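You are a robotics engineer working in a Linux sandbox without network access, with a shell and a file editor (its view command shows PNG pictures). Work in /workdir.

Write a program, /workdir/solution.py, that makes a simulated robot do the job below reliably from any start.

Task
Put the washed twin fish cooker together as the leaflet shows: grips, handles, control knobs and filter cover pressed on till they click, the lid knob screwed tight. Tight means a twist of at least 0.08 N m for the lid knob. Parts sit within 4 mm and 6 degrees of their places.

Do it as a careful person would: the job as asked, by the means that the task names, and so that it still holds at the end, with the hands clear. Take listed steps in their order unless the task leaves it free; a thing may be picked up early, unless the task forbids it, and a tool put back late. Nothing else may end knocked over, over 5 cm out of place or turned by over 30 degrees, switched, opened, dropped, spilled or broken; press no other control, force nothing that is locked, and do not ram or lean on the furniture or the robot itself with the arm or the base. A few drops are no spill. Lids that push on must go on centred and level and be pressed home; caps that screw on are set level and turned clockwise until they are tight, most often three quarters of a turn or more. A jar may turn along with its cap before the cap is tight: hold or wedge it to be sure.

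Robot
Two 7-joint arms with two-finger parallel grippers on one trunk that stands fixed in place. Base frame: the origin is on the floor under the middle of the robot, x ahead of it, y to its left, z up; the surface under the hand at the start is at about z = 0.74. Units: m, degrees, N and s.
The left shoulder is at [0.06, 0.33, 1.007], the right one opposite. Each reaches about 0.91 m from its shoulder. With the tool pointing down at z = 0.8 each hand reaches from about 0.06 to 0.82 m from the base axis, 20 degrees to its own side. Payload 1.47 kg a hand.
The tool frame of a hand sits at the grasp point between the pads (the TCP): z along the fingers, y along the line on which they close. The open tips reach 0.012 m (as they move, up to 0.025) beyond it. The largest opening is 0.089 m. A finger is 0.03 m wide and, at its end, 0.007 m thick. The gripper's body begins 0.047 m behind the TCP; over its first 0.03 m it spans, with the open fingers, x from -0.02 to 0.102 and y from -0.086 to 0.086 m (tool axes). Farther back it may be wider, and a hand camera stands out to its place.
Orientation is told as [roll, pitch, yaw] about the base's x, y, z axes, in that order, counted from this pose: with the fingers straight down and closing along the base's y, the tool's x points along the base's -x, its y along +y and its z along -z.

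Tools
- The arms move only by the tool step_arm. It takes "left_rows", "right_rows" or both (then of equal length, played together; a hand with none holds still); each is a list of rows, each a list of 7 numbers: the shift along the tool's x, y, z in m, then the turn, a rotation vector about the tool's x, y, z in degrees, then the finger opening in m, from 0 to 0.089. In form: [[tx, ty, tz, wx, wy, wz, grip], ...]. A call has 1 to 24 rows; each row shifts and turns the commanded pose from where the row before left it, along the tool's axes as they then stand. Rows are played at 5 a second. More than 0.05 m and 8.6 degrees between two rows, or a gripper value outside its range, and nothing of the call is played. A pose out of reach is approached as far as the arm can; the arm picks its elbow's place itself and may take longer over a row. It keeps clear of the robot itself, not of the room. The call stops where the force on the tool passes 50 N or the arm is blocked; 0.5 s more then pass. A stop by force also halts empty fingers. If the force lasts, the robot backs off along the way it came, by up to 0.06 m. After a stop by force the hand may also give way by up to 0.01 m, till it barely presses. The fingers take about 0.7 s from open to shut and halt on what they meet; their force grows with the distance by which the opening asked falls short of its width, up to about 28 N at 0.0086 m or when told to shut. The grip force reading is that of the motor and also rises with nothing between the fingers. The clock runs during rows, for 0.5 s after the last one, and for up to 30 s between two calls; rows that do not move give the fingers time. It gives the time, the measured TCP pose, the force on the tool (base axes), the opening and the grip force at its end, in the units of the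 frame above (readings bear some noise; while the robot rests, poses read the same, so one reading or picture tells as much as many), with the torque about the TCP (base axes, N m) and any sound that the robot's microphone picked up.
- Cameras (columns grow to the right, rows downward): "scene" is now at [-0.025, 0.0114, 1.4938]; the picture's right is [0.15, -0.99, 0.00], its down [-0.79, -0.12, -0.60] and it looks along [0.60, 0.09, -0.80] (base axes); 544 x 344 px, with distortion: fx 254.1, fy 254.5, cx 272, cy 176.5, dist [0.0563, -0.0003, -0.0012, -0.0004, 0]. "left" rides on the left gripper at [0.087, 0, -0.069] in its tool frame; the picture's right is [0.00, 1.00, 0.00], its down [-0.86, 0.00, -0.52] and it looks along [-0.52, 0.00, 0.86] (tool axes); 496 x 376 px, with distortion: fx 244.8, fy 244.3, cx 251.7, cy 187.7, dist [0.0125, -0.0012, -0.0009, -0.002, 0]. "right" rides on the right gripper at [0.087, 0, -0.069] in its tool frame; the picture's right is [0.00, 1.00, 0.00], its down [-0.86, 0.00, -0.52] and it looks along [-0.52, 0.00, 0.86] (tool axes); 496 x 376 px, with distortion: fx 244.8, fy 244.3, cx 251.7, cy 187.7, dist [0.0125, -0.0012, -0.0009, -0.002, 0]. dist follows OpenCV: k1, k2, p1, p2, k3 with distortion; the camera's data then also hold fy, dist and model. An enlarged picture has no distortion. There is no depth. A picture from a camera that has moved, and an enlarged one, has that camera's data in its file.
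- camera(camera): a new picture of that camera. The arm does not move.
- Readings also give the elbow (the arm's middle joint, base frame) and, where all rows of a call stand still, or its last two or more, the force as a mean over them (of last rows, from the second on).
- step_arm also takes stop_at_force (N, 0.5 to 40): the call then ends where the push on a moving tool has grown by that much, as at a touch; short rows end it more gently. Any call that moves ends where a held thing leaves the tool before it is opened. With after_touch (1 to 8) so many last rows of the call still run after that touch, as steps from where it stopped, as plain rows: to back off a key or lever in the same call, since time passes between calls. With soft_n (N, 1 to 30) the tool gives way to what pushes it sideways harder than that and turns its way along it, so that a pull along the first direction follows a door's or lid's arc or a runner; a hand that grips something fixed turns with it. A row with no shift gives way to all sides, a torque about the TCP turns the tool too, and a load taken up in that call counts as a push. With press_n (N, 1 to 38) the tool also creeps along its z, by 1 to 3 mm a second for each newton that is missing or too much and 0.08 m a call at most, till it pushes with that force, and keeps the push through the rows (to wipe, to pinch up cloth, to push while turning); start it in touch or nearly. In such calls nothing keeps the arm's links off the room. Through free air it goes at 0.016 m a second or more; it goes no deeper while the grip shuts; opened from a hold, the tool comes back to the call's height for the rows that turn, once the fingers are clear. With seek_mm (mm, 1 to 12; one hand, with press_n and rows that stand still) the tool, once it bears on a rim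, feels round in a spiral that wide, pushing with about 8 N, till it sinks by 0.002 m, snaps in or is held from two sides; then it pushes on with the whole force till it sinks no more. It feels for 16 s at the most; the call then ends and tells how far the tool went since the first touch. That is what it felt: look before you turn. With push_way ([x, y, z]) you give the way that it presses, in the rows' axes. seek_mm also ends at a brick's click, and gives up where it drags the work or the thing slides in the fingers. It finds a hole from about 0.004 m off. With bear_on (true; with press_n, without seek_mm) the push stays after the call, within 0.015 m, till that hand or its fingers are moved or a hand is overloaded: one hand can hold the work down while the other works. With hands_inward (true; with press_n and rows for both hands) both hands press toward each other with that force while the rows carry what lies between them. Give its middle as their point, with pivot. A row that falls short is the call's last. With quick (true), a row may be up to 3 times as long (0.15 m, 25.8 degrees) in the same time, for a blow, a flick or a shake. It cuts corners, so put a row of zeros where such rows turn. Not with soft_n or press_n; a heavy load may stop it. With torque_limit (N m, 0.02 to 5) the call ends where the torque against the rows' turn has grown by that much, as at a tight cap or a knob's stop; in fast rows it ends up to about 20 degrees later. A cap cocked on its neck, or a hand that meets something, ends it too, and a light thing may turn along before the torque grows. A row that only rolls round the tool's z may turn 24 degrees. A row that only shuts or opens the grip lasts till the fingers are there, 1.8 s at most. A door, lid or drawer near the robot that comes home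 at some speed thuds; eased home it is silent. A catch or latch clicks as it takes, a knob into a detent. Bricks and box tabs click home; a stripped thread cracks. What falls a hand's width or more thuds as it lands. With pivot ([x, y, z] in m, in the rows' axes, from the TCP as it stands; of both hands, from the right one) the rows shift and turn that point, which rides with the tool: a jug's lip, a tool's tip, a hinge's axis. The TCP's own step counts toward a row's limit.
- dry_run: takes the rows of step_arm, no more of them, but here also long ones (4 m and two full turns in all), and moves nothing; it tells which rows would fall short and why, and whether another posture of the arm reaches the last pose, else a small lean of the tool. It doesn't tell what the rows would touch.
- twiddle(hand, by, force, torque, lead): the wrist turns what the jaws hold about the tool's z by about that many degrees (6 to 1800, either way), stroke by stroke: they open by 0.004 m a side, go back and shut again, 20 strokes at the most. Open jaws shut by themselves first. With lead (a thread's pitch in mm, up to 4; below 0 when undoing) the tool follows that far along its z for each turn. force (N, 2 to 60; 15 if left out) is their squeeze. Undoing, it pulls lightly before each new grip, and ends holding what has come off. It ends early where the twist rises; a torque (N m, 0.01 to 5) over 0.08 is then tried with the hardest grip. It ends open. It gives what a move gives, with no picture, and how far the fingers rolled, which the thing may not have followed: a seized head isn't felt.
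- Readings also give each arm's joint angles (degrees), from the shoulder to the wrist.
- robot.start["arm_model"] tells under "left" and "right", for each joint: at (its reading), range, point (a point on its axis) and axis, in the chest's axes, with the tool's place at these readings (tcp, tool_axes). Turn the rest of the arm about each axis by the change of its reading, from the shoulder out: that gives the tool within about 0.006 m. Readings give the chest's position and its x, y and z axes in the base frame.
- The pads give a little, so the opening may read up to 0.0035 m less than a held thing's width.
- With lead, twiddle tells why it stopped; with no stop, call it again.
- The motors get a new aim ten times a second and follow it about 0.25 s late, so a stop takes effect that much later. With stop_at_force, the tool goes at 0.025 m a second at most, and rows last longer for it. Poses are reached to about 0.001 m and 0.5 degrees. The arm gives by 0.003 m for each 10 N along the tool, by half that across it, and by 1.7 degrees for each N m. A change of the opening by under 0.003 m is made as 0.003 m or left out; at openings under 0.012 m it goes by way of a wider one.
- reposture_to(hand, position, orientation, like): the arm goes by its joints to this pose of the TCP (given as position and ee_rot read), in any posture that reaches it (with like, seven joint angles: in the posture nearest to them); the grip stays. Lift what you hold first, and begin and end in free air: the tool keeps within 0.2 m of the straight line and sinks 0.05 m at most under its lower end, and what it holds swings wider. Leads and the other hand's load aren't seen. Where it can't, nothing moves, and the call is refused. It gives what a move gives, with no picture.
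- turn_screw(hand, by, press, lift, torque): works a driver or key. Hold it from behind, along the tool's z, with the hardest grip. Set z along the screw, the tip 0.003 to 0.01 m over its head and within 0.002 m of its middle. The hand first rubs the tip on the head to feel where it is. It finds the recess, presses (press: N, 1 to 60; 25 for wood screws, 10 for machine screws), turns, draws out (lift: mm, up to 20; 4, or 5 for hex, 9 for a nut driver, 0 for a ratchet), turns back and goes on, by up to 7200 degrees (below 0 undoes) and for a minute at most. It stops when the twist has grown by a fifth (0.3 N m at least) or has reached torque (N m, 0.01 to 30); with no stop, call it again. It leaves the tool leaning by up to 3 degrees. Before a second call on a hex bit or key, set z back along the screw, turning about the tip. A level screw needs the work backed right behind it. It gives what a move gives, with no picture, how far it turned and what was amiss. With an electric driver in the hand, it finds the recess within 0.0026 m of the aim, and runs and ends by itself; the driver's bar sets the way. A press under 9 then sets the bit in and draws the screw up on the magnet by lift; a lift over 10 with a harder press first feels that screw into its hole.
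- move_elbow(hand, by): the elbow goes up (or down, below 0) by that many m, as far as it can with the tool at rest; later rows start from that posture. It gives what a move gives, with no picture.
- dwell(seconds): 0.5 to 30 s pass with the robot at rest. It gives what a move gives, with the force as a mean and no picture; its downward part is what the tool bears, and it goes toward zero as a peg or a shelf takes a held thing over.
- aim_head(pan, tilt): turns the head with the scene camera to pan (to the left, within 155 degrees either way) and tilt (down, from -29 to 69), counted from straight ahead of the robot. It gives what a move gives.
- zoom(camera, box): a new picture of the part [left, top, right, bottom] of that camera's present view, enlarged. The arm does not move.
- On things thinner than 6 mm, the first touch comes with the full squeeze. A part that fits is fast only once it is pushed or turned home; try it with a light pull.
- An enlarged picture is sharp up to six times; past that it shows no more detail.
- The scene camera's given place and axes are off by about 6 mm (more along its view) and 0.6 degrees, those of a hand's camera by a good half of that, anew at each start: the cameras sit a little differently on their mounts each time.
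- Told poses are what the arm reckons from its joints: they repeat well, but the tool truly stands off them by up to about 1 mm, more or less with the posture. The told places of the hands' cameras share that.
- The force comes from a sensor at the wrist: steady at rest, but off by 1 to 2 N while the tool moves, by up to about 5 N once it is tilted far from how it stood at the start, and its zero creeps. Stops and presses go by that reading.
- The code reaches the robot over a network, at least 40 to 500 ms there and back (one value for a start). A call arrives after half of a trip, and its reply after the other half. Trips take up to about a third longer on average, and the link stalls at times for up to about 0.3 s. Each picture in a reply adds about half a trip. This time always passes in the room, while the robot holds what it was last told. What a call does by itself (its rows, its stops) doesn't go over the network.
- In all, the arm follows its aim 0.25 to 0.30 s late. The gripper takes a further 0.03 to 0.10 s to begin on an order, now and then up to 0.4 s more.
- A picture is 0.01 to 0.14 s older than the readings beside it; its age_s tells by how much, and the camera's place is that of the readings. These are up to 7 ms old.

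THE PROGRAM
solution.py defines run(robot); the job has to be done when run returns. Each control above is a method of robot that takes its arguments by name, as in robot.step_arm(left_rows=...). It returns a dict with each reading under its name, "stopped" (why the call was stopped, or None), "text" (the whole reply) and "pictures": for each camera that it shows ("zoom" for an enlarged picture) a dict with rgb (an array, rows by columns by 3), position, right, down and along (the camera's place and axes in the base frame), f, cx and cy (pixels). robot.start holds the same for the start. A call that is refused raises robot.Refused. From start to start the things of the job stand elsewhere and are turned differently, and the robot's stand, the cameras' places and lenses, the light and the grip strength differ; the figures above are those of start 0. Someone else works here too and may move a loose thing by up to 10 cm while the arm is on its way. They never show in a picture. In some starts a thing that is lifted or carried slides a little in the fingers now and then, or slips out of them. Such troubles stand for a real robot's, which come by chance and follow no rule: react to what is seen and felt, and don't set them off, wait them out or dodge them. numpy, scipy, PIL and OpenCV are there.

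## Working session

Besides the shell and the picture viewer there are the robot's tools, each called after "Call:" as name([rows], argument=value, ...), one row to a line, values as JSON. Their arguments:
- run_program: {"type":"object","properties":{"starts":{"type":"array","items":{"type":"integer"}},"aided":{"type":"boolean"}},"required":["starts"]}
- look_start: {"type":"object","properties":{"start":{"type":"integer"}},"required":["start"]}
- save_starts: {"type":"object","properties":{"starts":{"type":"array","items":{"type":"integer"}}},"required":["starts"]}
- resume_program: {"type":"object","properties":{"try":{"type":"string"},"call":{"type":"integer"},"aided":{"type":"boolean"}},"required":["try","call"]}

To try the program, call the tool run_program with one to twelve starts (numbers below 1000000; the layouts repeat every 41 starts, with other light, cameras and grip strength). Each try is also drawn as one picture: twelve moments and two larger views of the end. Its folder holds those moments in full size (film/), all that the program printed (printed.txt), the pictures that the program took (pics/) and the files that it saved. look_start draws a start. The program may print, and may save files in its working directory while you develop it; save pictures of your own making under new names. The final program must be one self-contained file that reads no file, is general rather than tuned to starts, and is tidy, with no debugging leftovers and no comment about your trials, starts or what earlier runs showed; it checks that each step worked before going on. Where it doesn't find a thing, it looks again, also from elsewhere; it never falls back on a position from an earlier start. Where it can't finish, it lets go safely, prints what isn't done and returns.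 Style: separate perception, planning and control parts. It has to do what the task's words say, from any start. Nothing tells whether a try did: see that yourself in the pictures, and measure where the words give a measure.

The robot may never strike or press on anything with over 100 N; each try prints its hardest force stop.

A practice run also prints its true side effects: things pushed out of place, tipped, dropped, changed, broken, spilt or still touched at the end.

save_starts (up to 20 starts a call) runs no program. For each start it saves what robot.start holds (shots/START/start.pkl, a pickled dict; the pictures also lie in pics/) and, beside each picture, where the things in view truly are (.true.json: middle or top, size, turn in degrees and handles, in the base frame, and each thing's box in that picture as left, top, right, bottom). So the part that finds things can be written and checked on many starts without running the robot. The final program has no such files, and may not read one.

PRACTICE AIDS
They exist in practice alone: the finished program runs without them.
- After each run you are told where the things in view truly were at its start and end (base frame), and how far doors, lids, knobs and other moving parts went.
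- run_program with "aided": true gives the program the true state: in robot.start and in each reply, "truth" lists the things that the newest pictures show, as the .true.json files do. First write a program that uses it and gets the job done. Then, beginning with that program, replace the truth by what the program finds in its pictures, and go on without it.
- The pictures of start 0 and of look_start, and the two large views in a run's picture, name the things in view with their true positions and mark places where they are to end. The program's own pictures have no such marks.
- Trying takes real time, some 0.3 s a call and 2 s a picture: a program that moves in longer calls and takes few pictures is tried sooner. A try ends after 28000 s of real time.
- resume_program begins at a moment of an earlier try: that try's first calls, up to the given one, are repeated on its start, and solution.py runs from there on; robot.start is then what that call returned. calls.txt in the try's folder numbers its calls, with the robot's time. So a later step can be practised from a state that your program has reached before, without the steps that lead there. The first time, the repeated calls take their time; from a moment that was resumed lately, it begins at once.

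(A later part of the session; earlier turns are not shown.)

```bash
cd /workdir && wc -l src/*.py
```

```text
   163 src/a_geometry.py
   105 src/b_shape.py
   468 src/c_parts.py
   298 src/d_vision.py
   396 src/e_search.py
   162 src/f_arm.py
   482 src/g_plan.py
   177 src/h_control.py
   560 src/i_job.py
  2811 total
```

```bash
cd /workdir && cat src/g_plan.py
```

```text
@dataclass
class Leg:
    """A stretch of a route: tool poses and postures, gone through by rows or in a swing of the joints."""
    tools: np.ndarray
    joints: np.ndarray
    swing: bool = False


class Router:
    """Finds routes for a hand with a given opening and load, which is (boxes, pose in the tool's frame)."""

    MARGIN, TIGHT, ELBOW_MARGIN, SKIM, HEADROOM = 0.014, 0.002, 0.012, 0.018, 0.03
    SWING_HEIGHT, CEILING = 1.02, 1.16
    BENDS = np.vstack([(0, 0), circle(0.15, count=8), circle(0.32, count=8), circle(0.55, count=8)])

    def __init__(self, arm, space, opening, load=None):
        self.arm, self.space, self.boxes, self.load = arm, space, gripper_boxes(opening), load
        self.pivot = apply(load[1], corners(load[0])).mean((0, 1)) if load else np.zeros(3)

    def clearance(self, tools, enough):
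        result = self.space.clearance(tools, self.boxes, enough)
        return np.minimum(result, self.space.clearance(tools @ self.load[1], self.load[0], enough)) if self.load else result

    def elbow_room(self, joints):
        return self.space.distance(self.arm.balls(joints)).min(1) - Arm.BALL

    def footing(self, joints):
        """The room that is left if the elbow strays: where the upper arm stands upright, rows may take it either way."""
        room = self.space.distance(self.arm.balls(joints)[:, :4]).min(1) - Arm.BALL
        return (room - 0.12 * ramp(np.abs(joints[..., 1]), 16, 8)).min()

    def _passable(self, joints, start):
        """Whether the arm keeps its limits and its distance, or at least gets no nearer to anything than it is."""
        room = min(self.ELBOW_MARGIN, self.elbow_room(start)[0] - 2 * MM)
        return (self.arm.allows(joints) | ~self.arm.allows(start)).all() and self.elbow_room(joints).min() >= room

    def _glide(self, joints, tools, margin):
        if self.clearance(tools, max(margin, 0) + MM).min() < margin:
            return None
        postures = self.arm.track(joints, tools)
        arrives = gap(self.arm.tools(postures[-1])[0], tools[-1])[0] < 3 * MM
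        safe = self._passable(postures, joints) and self.footing(postures) >= min(0, self.footing(joints) - 0.01)
        return Leg(tools, postures) if arrives and safe else None

    def _chain(self, joints, stretches):
        legs = []
        for tools, margin in stretches:
            leg = self._glide(legs[-1].joints[-1] if legs else joints, tools, margin)
            if leg is None:
                return None
            legs.append(leg)
        return legs

    def _margin_at(self, tool):
        return min(self.clearance(tool, self.MARGIN)[0] - 0.5 * MM, self.TIGHT)

    def reachable(self, tools, *ends):
        spare = min(0.012, *self.arm.solve(np.array(ends))[1]) - 1e-4
        return self.arm.within_reach(tools, self.pivot, spare)

    def straight(self, joints, start, goal):
        tools = np.array([*self.reachable(between(start, goal), start, goal)[:-1], goal])
        return self._chain(joints, [(tools, min(self._margin_at(start), self._margin_at(goal)))])

    def _lift(self, start, goal, height, inset=0.0):
        """The tops over start and goal, and the stretches up from the one and down to the other.

        An inset moves the tops toward the robot's middle, away from the wall.
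        """
        tops, ways = [], []
        for end in (start, goal):
            rise = max(height - end[2, 3], 0)
            knee = raised(end, min(rise, 0.07))
            tops.append(shifted(raised(end, rise), (0, -np.sign(end[1, 3]) * inset * (rise > 0.1), 0)))
            ways.append(np.array([end, *self.reachable([*between(end, knee), *between(knee, tops[-1])], start, goal)]))
        return tops, (ways[0][1:], self._margin_at(start)), (ways[1][::-1], self._margin_at(goal))

    def by_rows(self, joints, start, goal):
        """Up, across as low as it is safe, and down."""
        for height in np.arange(min(max(start[2, 3] + 0.02, goal[2, 3]), self.CEILING - MM), self.CEILING, 0.015):
            tops, up, down = self._lift(start, goal, height)
            across = self.reachable(self.arm.arc(*tops), start, goal)
            if self.clearance(across, self.MARGIN).min() >= self.MARGIN:
                return self._chain(joints, [up, (across, self.TIGHT), down])
        return None

    def _courses(self, start, goal):
        """Bent ways across, first those that keep the load over the bare table and away from its edges."""
        tools = np.array([start, *self.arm.arc(start, goal, 40)])
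        share = np.linspace(0, 1, len(tools))[:, None]
        shifts = np.array([3 * share * (1 - share) * ((1 - share) * a + share * b)
                           for a, b in itertools.product(self.BENDS, repeat=2)])
        points = (tools @ np.r_[self.pivot, 1])[:, :2] + shifts
        reach = np.linalg.norm(tools[:, :2, 3] + shifts - self.arm.shoulder[:2], axis=-1)
        below, about_it = (self.space.tops(points, margin, self.SWING_HEIGHT) - MAT_TOP for margin in (0.025, 0.1))
        risks = (1 + 8 * ramp(below, 0, 0.08) + 3 * ramp(about_it, 0.05, 0.15)
                 + 20 * (self.space.tops(points, -0.05, TABLE_TOP) < TABLE_TOP - 0.01)
                 + 20 * (ramp(reach, 0.68, 0.76) + ramp(reach, 0.26, 0.19)))
        costs = ((risks[:, 1:] + risks[:, :-1]) * np.linalg.norm(np.diff(points, axis=1), axis=-1)).sum(1)
        for best in np.argsort(costs)[[0, 1, 3, 7, 15, 31]]:
            yield np.array([shifted(tool, (*shift, 0)) for tool, shift in zip(tools, shifts[best])])

    def _lowered(self, tools):
        """The poses as low as one can pass through them in turn, over their first and last one.

        A long load may sag in the fingers, so it gets headroom over tall things.
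        """
        heights, lowest = np.arange(TABLE_TOP, self.CEILING, 0.005), []
        for tool in tools:
            column = np.array([raised(tool, height - tool[2, 3]) for height in heights])
            lowest.append(np.where(self.clearance(column, self.SKIM) < self.SKIM, self.CEILING, heights).min())
            hang = tool[2, 3] - apply(tool @ self.load[1], corners(self.load[0]))[..., 2].min()
            lowest[-1] += self.HEADROOM * (np.ptp(self.load[0]) > 0.1) * ramp(lowest[-1] - hang - TABLE_TOP, 0.04, 0.11)
        lowest[0], lowest[-1] = max(lowest[0], tools[0, 2, 3] + 0.01), max(lowest[-1], tools[-1, 2, 3] + 0.02)
        along = np.r_[0, np.cumsum(np.linalg.norm(np.diff(tools[:, :2, 3], axis=0), axis=1))]
        heights = (lowest - 1.5 * np.maximum(np.abs(along - along[:, None]) - 0.015, 0)).max(1)
        return np.array([raised(tool, height - tool[2, 3]) for tool, height in zip(tools, heights)])

    def skimming(self, joints, start, goal):
        """A route on which the load would take least harm from a fall, or None."""
        for course in self._courses(start, goal) if np.linalg.norm((start - goal)[:2, 3]) > 0.06 else ():
            across = self._lowered(course)
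            up, down = self._lift(start, goal, across[0, 2, 3])[1], self._lift(start, goal, across[-1, 2, 3])[2]
            legs = self._chain(joints, [up, (self.reachable(across, start, goal), self.MARGIN / 2), down])
            if legs:
                return legs
        return None

    def _swing(self, start, goal):
        joints = np.linspace(start, goal, int(np.abs(goal - start).max() / 4) + 2)
        tools = self.arm.tools(joints)
        gaps = self.clearance(tools, 2 * self.MARGIN)
        least = max(min(gaps[0], gaps[-1]) - 3 * MM, min(self.TIGHT, gaps[0] - MM))
        clear = gaps.min() >= least and self._passable(joints, start)
        return Leg(tools, joints, True) if clear else None

    def by_swing(self, joints, start, goal):
        """Up, over by the joints, which sets the posture anew, and down."""
        for rise, inset in ((0, 0), (0, 0.12), (0.07, 0)):
            _, up, down = self._lift(start, goal, self.SWING_HEIGHT + rise, inset)
            first = self._chain(joints, [up])
            if first is None:
                continue
            risen = first[0].joints[-1]
            for swivel in self.arm.swivels:
                posture = self.arm.solve(down[0][0], swivel)[0][0]
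                last = self.arm.allows(posture) and self.footing(posture) >= 0 and self._chain(posture, [down])
                if not last:
                    continue
                vias = [np.r_[via[:6], (risen[6] + posture[6]) / 2] for via in self.arm.vias]
                for stops in [[risen, posture]] + [[risen, via, posture] for via in vias]:
                    swings = [self._swing(a, b) for a, b in itertools.pairwise(stops)]
                    if all(swings):
                        swings[-1].tools[-1] = down[0][0]
                        return first + swings + last
        return None

    def route(self, joints, start, goal):
        """The legs from start to goal, or None. The last leg comes down from above the goal."""
        distance, angle = gap(start, goal)
        sideways = np.linalg.norm((start - goal)[:2, 3])
        ways = [self.by_rows, self.by_swing] if self.load or distance < 0.1 else [self.by_swing, self.by_rows]
        if angle < 45 and sideways < 0.01 + 0.8 * abs(start[2, 3] - goal[2, 3]) and sideways < 0.08:
            ways.insert(0, self.straight)
        return next(filter(None, (way(joints, start, goal) for way in ways)), None)

    def detour(self, joints, start, goal):
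        """A route that begins with a step out of a tight place, and if need be with a swing from there, or None."""
        ways = [-start[:3, 2], UP, *(np.r_[way, rise] for rise in (0.4, 0) for way in circle(1, count=8))]
        steps = (self._chain(joints, [(between(start, shifted(start, distance * unit(way)), 0.01), self._margin_at(start))])
                 for distance, way in itertools.product((0.03, 0.08), ways))
        steps = list(filter(None, steps))
        swings = (step + [self._swing(step[0].joints[-1], via)] for step in steps for via in self.arm.vias)
        for first in filter(all, itertools.chain(steps, swings)):
            rest = self.route(first[-1].joints[-1], first[-1].tools[-1], goal)
            if rest:
                return first + rest
        return None


@dataclass(eq=False)
class Grasp:
    """The tool's pose in a thing's frame. Askew pads don't lie flat on its faces."""
    hold: np.ndarray
    width: float
    cost: float
    pinch: Pinch
    askew: bool

    @property
    def seated(self):
        """The hold when the thing is in its seat."""
        return rolled_holds(self)[-1] if self.pinch.slant else self.hold


@functools.cache
def grasps_of(kind):
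    """All the ways to take a kind of thing by its pinches."""
    result, itself = [], Space([(kind.shape.boxes, np.eye(4))])
    for pinch in kind.pinches:
        frame = flat(*np.array(pinch.centre) * MM, pinch.yaw) @ pose(rotation=turn((1, 0, 0), pinch.slant + pinch.roll))
        xs, zs = np.meshgrid(np.linspace(-0.45, 0.45, 7) * pinch.length, np.linspace(-0.48, 0.48, 20) * pinch.height)
        pitches = (0, -15, 15, -30, 30) if pinch.slant else (-5, 5, *range(-180, 180, 10))
        for roll in (0,) if pinch.slant or pinch.length < 10 else (0, -12, 12):
            width = (pinch.width + pinch.height * np.sin(np.radians(abs(roll)))) * MM
            found = []
            for pitch, flip in itertools.product(pitches, (0, 180)):
                sine, cosine = np.sin(np.radians(pitch)), np.cos(np.radians(pitch))
                aside, ahead = xs * cosine - zs * sine, -xs * sine - zs * cosine
                tool = frame @ pose(rotation=turn((0, 1, 0), pitch) @ turn((1, 0, 0), roll) @ turn(UP, flip)) @ DOWN
                askew = bool(pitch if pinch.slant else roll)
                for bite in [(7 - 15 * abs(sine)) / cosine] if pinch.slant else np.arange(-12, max(ahead.max() + 2, 7), 2):
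                    covered = ((np.abs(aside) < 15) & (ahead < bite)).mean()
                    if covered > max(0.25, 4 / pinch.height):
                        cost = 3 * (1 - covered) + 1.5 * askew + 0.02 * np.hypot(*pinch.offset(kind.pinches[0])[:2])
                        found.append(Grasp(tool @ pose((0, 0, bite * MM - tip_reach(width))), width, cost, pinch, askew))
            gaps = itself.clearance([grasp.hold for grasp in found], gripper_boxes(width + 4 * MM), 2 * MM)
            result += [grasp for grasp, room in zip(found, gaps) if room > 1.2 * MM or pinch.slant]
    return result


def takes_beside(kind, grasp):
    """The grasps from the top that leave room for a given one and can stand the thing on the table, the best first."""
    giving, result = Space([(gripper_boxes(grasp.width + play), grasp.hold) for play in (0, 0.012)]), []
    takes = [take for take in grasps_of(kind) if take.hold[2, 2] < -0.999 and take.width < 0.076
             and take.hold[2, 3] - tip_reach(take.width) > 1.5 * MM]
    for width in {take.width for take in takes}:
        group = [take for take in takes if take.width == width]
        gaps = [giving.clearance([take.hold for take in group], gripper_boxes(width + play), 4 * MM) for play in (0, 0.012)]
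        result += itertools.compress(group, np.min(gaps, 0) > 2.5 * MM)
    return sorted(result, key=lambda take: take.cost)


def about_flange(grasp, angle):
    """A turn about the edge of the flange that a slanted pinch holds, which lowers the far side."""
    frame = flat(*np.array(grasp.pinch.centre) * MM, grasp.pinch.yaw)
    return about(apply(frame, np.array([0, 15.7, 16.6]) * MM), turn(frame[:3, 0], angle))


def rolled_holds(grasp):
    """The holds that the tool passes through as it rolls a slanted pinch upright."""
    return np.array([about_flange(grasp, angle) @ grasp.hold for angle in np.linspace(0, abs(grasp.pinch.slant), 6)])


@dataclass
class Transfer:
    """A plan to take a thing with a hand and to set it down in a place, or to pass it to the other hand."""
    hand: object
    grasp: Grasp
    opening: float
    place: np.ndarray
    final: bool = False
    taken_by: Grasp = None


class Planner:
    """Chooses hands, grasps and places from what is known of the scene."""

    HOVER = 0.045
    BERTH = np.array([[-0.015], [0.015]])
    TRUNK = np.array([[(-0.2, -0.3, 0), (0.01, 0.3, 0.98)], [(-0.3, -0.06, 0.98), (-0.17, 0.06, 1.45)],
                      [(-0.2, -0.08, 1.45), (0, 0.08, 1.6)]])

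    def __init__(self, scene, hands):
        self.scene, self.hands = scene, hands

    def other(self, hand):
        return self.hands[self.hands[0] is hand]

    def berth(self, hand, thing):
        """What to add to a thing's boxes: the helping hand keeps well off the cooker."""
        return self.BERTH * (hand is not self.hands[0] and thing.stack[0].kind is HOUSING)

    def bodies(self, hand, without=None, parked=True):
        """What is in a hand's way, with the other arm parked or as it is."""
        result = [(thing.boxes + self.berth(hand, thing), thing.pose)
                  for thing in self.scene.parts + self.scene.fixtures if not thing.borne_by([without])]
        result += [(np.array([[(-0.06, -0.06, -0.4), (0.06, 0.06, 0.07)]]), pose(each.arm.shoulder)) for each in self.hands]
        other = self.other(hand)
        joints = other.arm.solve(other.home)[0] if parked else other.joints
        return result + [(self.TRUNK, np.eye(4)), *other.arm.bodies(joints, other.width)]

    def router(self, hand):
        load = hand.load and (hand.load.boxes, hand.load.offset)
        return Router(hand.arm, Space(self.bodies(hand, hand.load, False)), hand.width, load)

    def rate(self, hand, thing, place, grasps, rise=0.01, holds=None):
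        """What each grasp costs with the thing in a place (inf if it won't do), and the best opening for it."""
        tools = place @ np.reshape([grasp.hold for grasp in grasps] if holds is None else holds, (-1, 4, 4))
        costs, openings = np.full(len(grasps), np.inf), np.zeros(len(grasps))
        tilts = np.degrees(np.arccos(np.clip(-tools[:, 2, 2], -1, 1)))
        usable = np.flatnonzero(tilts < 76)
        if not len(usable):
            return costs, openings
        lifted = tools[usable].copy()
        lifted[:, 2, 3] += rise
        joints, slacks = hand.arm.solve(lifted)
        costs[usable] = np.where(hand.arm.allows(joints) & (slacks > 3 * MM), (tilts[usable] / 30) ** 2
                                 + ramp(slacks, 0.02, 0) + 1.5 * ramp(np.abs(joints[:, 6]), 120, 167), np.inf)
        bodies = self.bodies(hand, thing)
        around, with_thing = Space(bodies), Space(bodies + [(thing.boxes, place)])
        widths = np.array([grasp.width for grasp in grasps])
        for width in set(widths):
            group = np.flatnonzero(np.isfinite(costs) & (widths == width))
            if len(group):
                shut = around.clearance(tools[group], gripper_boxes(width), 3 * MM)
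                costs[group] += np.where(shut > 1.2 * MM, ramp(shut, 3 * MM, 0) * 2, np.inf)
            group = group[np.isfinite(costs[group])]
            if len(group):
                choices = np.unique(np.minimum(width + np.array([5, 8, 13, 22]) * MM, WIDEST))
                way_in = tools[group, None] @ np.array([pose((0, 0, -back)) for back in (0, 0.02, *[self.HOVER] * 3)])
                way_in[..., 2, 3] += (0, 0, 0, 0.035, 0.08)
                gaps = np.array([with_thing.clearance(way_in, gripper_boxes(opening), 6 * MM).reshape(-1, 5).min(1)
                                 for opening in choices])
                best = (np.minimum(gaps, 3 * MM) + 0.3 * gaps + 0.01 * choices[:, None]).argmax(0)
                room, openings[group] = gaps[best, np.arange(len(group))], choices[best]
                costs[group] += np.where(room > 1.2 * MM, ramp(room, 3 * MM, 0) * 2
                                         + ramp(openings[group] - width, 13 * MM, 3 * MM), np.inf)
        usable = np.flatnonzero(np.isfinite(costs))
        if len(usable):
            postures = [hand.arm.solve(tools[usable] @ pose((0, 0, -back)))[0] for back in (0, self.HOVER)]
            room = np.min([around.distance(hand.arm.balls(joints)).min(1) for joints in postures], 0) - Arm.BALL
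            costs[usable] += np.where(room > Router.ELBOW_MARGIN, ramp(room, 0.04, 0), np.inf)
        return costs, openings

    def picks(self, hand, thing, grasps):
        """The grasps that can take the thing where it lies, as (cost, grasp, opening), the best first."""
        costs, openings = self.rate(hand, thing, thing.pose, grasps)
        costs = costs + [grasp.cost + thing.failures(grasp) for grasp in grasps]
        return [(costs[i], grasps[i], openings[i]) for i in np.argsort(costs) if np.isfinite(costs[i])]

    def seatings(self, thing, step, seat):
        """The ways in which the assembling hand can set the thing on its seat, as (cost, grasp, place)."""
        grasps = [grasp for grasp in grasps_of(thing.kind) if not grasp.askew
                  and not grasp.pinch.offset(thing.kind.pinches[0]).any()
                  and (step.joint != SCREWS or grasp.hold[2, 2] < -0.999)]
        holds = [grasp.seated for grasp in grasps]
        hand, result = self.hands[0], []
        for yaw in np.arange(0, 360, max(thing.kind.period, 60)):
            place = raised(seat, step.drop * MM) @ flat(0, 0, 0, yaw)
            costs = self.rate(hand, thing, place, grasps, step.hover, holds)[0]
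            if thing.kind is POT:
                costs += self.rate(hand, thing, raised(place, step.hover), grasps, 0.07)[0] / 4
            result += [(cost, grasp, place) for cost, grasp in zip(costs, grasps) if np.isfinite(cost)]
        return sorted(result, key=lambda way: way[0] + way[1].cost)

    def regrip(self, things):
        """The best way for the assembling hand to grip one of the mounted things, as (thing, hold, opening), or None."""
        ways = []
        for thing in things:
            grasps = [grasp for grasp in grasps_of(thing.kind) if not grasp.askew]
            costs, openings = self.rate(self.hands[0], thing, thing.pose, grasps, holds=[grasp.seated for grasp in grasps])
            costs += [grasp.cost for grasp in grasps]
            best = costs.argmin()
            ways.append((costs[best], thing, grasps[best].seated, min(openings[best], grasps[best].width + 0.012)))
        cost, *way = min(ways, key=lambda way: way[0])
        return way if np.isfinite(cost) else None

    def can_carry(self, hand, thing, grasp, place):
        """Whether there are routes to the thing and, with it, on to the place."""
        space, start = Space(self.bodies(hand, thing)), thing.pose @ grasp.hold
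        router = Router(hand.arm, space, grasp.width, (thing.boxes, inverse(grasp.hold)))
        joints, goal = hand.joints, place @ grasp.hold
        if thing.base is not hand:
            hover = start @ pose((0, 0, -self.HOVER))
            legs = Router(hand.arm, Space(self.bodies(hand)), min(grasp.width + 0.022, WIDEST)).route(
                hand.arm.solve(hand.home)[0][0], hand.home, hover)
            if not legs:
                return False
            joints = hand.arm.track(legs[-1].joints[-1], between(hover, start))[-1]
        return bool(router.route(joints, start, goal) or router.skimming(joints, start, goal))

    def direct(self, thing, step, seatings, choosy):
        """A transfer by the assembling hand from where the thing lies to its seat. A choosy one shuns awkward grasps."""
        hand, limit = self.hands[0], 1.5 * seatings[0][0] + seatings[0][1].cost + (3 if choosy else np.inf)
        picks = {grasp: (cost, opening) for cost, grasp, opening in self.picks(hand, thing, list({way[1]: 0 for way in seatings}))}
        ways = [(picks[grasp][0] + 1.5 * cost, grasp, place) for cost, grasp, place in seatings if grasp in picks]
        for cost, grasp, place in sorted(ways, key=lambda way: way[0])[:12]:
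            if cost < limit and self.can_carry(hand, thing, grasp, raised(place, step.hover)):
                return Transfer(hand, grasp, picks[grasp][1], place, final=True)
        return None

    def spots(self, hand, thing, rest):
        """Free places on the table within the reach of this hand and the assembling one, the best first."""
        reaches = [self.hands[0].arm.shoulder[:2], hand.arm.shoulder[:2]]
        grid = [point for point in itertools.product(np.arange(0.2, 0.8, 0.025), np.arange(-0.4, 0.9, 0.025))
                if all(0.24 < np.linalg.norm(point - shoulder) < 0.75 for shoulder in reaches)]
        places = np.array([flat(x, y, MAT_TOP, yaw) for x, y in grid for yaw in range(0, 360, 30)])
        points = apply(rest, corners(thing.boxes).reshape(-1, 3))
        column = np.array([[points.min(0), points.max(0) + 0.1 * UP]])
        standing = Space([(other.boxes + self.berth(hand, other) / 2, other.pose) for other in self.scene.parts + self.scene.fixtures
                          if not other.borne_by([thing]) and other.corners[:, 2].max() > MAT_TOP + 4 * MM])
        room = standing.clearance(places, column, 0.05)
        feet = corners(column)[0, ::2] @ places[:, :3, :3].transpose(0, 2, 1) + places[:, None, :3, 3]
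        free = (room > 0.012) & self.scene.on_table(0.5 * (feet + feet.mean(1, keepdims=True)), 0.025).all(1)
        places, room, feet = places[free], room[free], feet[free]
        if not len(places):
            return places
        depths = self.scene.mat_depths(np.linspace(feet, feet[:, (1, 3, 0, 2)], 6))
        even = (depths.min((0, 2)) > 0.01) | (depths.max((0, 2)) < -0.01)
        places[:, 2, 3] = np.where(depths.max((0, 2)) > 0, MAT_TOP, TABLE_TOP)
        places = places @ rest
        costs = (3 * np.linalg.norm(places[:, :2, 3] - thing.middle[:2], axis=1) + 2 * ramp(room, 0.05, 0.01)
                 + ~even * 0.15 / np.ptp(column[..., :2]) - 0.08 * (places[:, :3, :3] * thing.pose[:3, :3]).sum((1, 2))
                 + sum(~self.scene.on_table(feet, margin).all(1) for margin in (-0.015, 0.015, 0.05))
                 + sum(3 * ramp(np.linalg.norm(places[:, :2, 3] - shoulder, axis=1), 0.58, 0.75) for shoulder in reaches))
        return places[np.argsort(costs)]

    def staging(self, hand, thing, picks, rest, onward, leads_on=lambda: True):
        """A transfer that lays the thing down in the given rest where the assembling hand has an onward grasp."""
        picks = [pick for pick in picks if (rest @ pick[1].hold)[2, 2] < -0.3][:80]
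        grasps, tried = [pick[1] for pick in picks], []
        for place in self.spots(hand, thing, rest)[:800] if picks else ():
            if len(tried) > 30 or any(alike(place, other, 0.03, 20) for other in tried):
                continue
            costs = self.rate(hand, thing, place, grasps)[0] + [pick[0] for pick in picks]
            if not np.isfinite(costs.min()) or self.rate(self.hands[0], thing, place, onward)[0].min() > 2.5:
                continue
            _, grasp, opening = picks[costs.argmin()]
            if self.can_carry(hand, thing, grasp, raised(place, 0.02)):
                with thing.supposed_at(place):
                    if leads_on():
                        return Transfer(hand, grasp, opening, place)
            tried.append(place)
        return None

    def standing(self, hand, thing, picks, step, seatings):
        """A transfer that stands the thing upright where the assembling hand can take it to its seat."""
        onward = [grasp for grasp in {way[1]: 0 for way in seatings}
                  if apply(grasp.hold, corners(gripper_boxes(grasp.width)))[..., 2].min() > 1.2 * MM]
        return self.staging(hand, thing, picks, np.eye(4), onward[:30], lambda: self.direct(thing, step, seatings, True))

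    def shifting(self, hand, thing, picks):
        """A transfer that lays a leaning or toppled thing down as it is, where it can be taken from its top."""
        rest = pose(-UP * (corners(thing.boxes) @ thing.pose[2, :3]).min(), thing.pose[:3, :3])
        onward = [grasp for grasp in grasps_of(thing.kind) if grasp.hold[2, 2] < -0.75 and (rest @ grasp.hold)[2, 2] < -0.7]
        return self.staging(hand, thing, picks, rest, onward) if onward and tilt_of(rest) > 5 else None

    def passing(self, giver, thing, picks):
        """A transfer that holds an overturned thing out to the other hand, which takes it from its top."""
        taker = self.other(giver)
        across = unit(taker.arm.shoulder - giver.arm.shoulder)
        meeting = (giver.arm.shoulder + taker.arm.shoulder) / 2 + (0.42, 0, 0.07)
        pairs = [(cost + take.cost, grasp, opening, take) for cost, grasp, opening in picks[:200]
                 for take in takes_beside(thing.kind, grasp)[:3]]
        for _, grasp, opening, take in sorted(pairs, key=lambda pair: pair[0])[:40]:
            line = unit(grasp.hold[:3, 2] - take.hold[:3, 2])
            for spin in range(0, 360, 30):
                place = pose(meeting, turn(across, spin) @ Rotation.align_vectors([across], [line])[0].as_matrix())
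                if all(self.can_pose(hand, thing, place @ hold @ pose((0, 0, -back)))
                       for hand, hold in ((giver, grasp.hold), (taker, take.hold)) for back in (0, 0.1)):
                    if self.can_carry(giver, thing, grasp, place):
                        return Transfer(giver, grasp, opening, place, taken_by=take)
        return None

    def can_pose(self, hand, thing, tool):
        joints, slack = hand.arm.solve(tool)
        router = Router(hand.arm, Space(self.bodies(hand, thing)), WIDEST)
        return (slack[0] > 0.02 and hand.arm.allows(joints)[0] and abs(joints[0, 6]) < 130
                and router.clearance(tool, 0.03)[0] > 0.025 and router.elbow_room(joints)[0] > 0.025)

    def transfer(self, thing, step, seat, choosy):
        """The next transfer that brings the thing to its seat, or nearer to it."""
        seatings = self.seatings(thing, step, seat)
        if not seatings:
            raise Setback(f"the seat of the {thing.kind.name} is out of reach")
        choosy = choosy and not thing.kind.stand
        plan = None if choosy and tilt_of(thing.pose) > 5 else self.direct(thing, step, seatings, choosy)
        if plan:
            return plan
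        options = [(hand, picks) for hand in self.hands if (picks := self.picks(hand, thing, grasps_of(thing.kind)))]
        options.sort(key=lambda option: option[1][0][0])
        for hand, picks in options:
            plan = plan or self.standing(hand, thing, picks, step, seatings)
        plan = plan or self.direct(thing, step, seatings, False)
        for way, (hand, picks) in itertools.product((self.shifting, self.passing), options):
            plan = plan or way(hand, thing, picks)
        if plan is None:
            raise Setback(f"no hand can take the {thing.kind.name} where it lies")
        return plan
```

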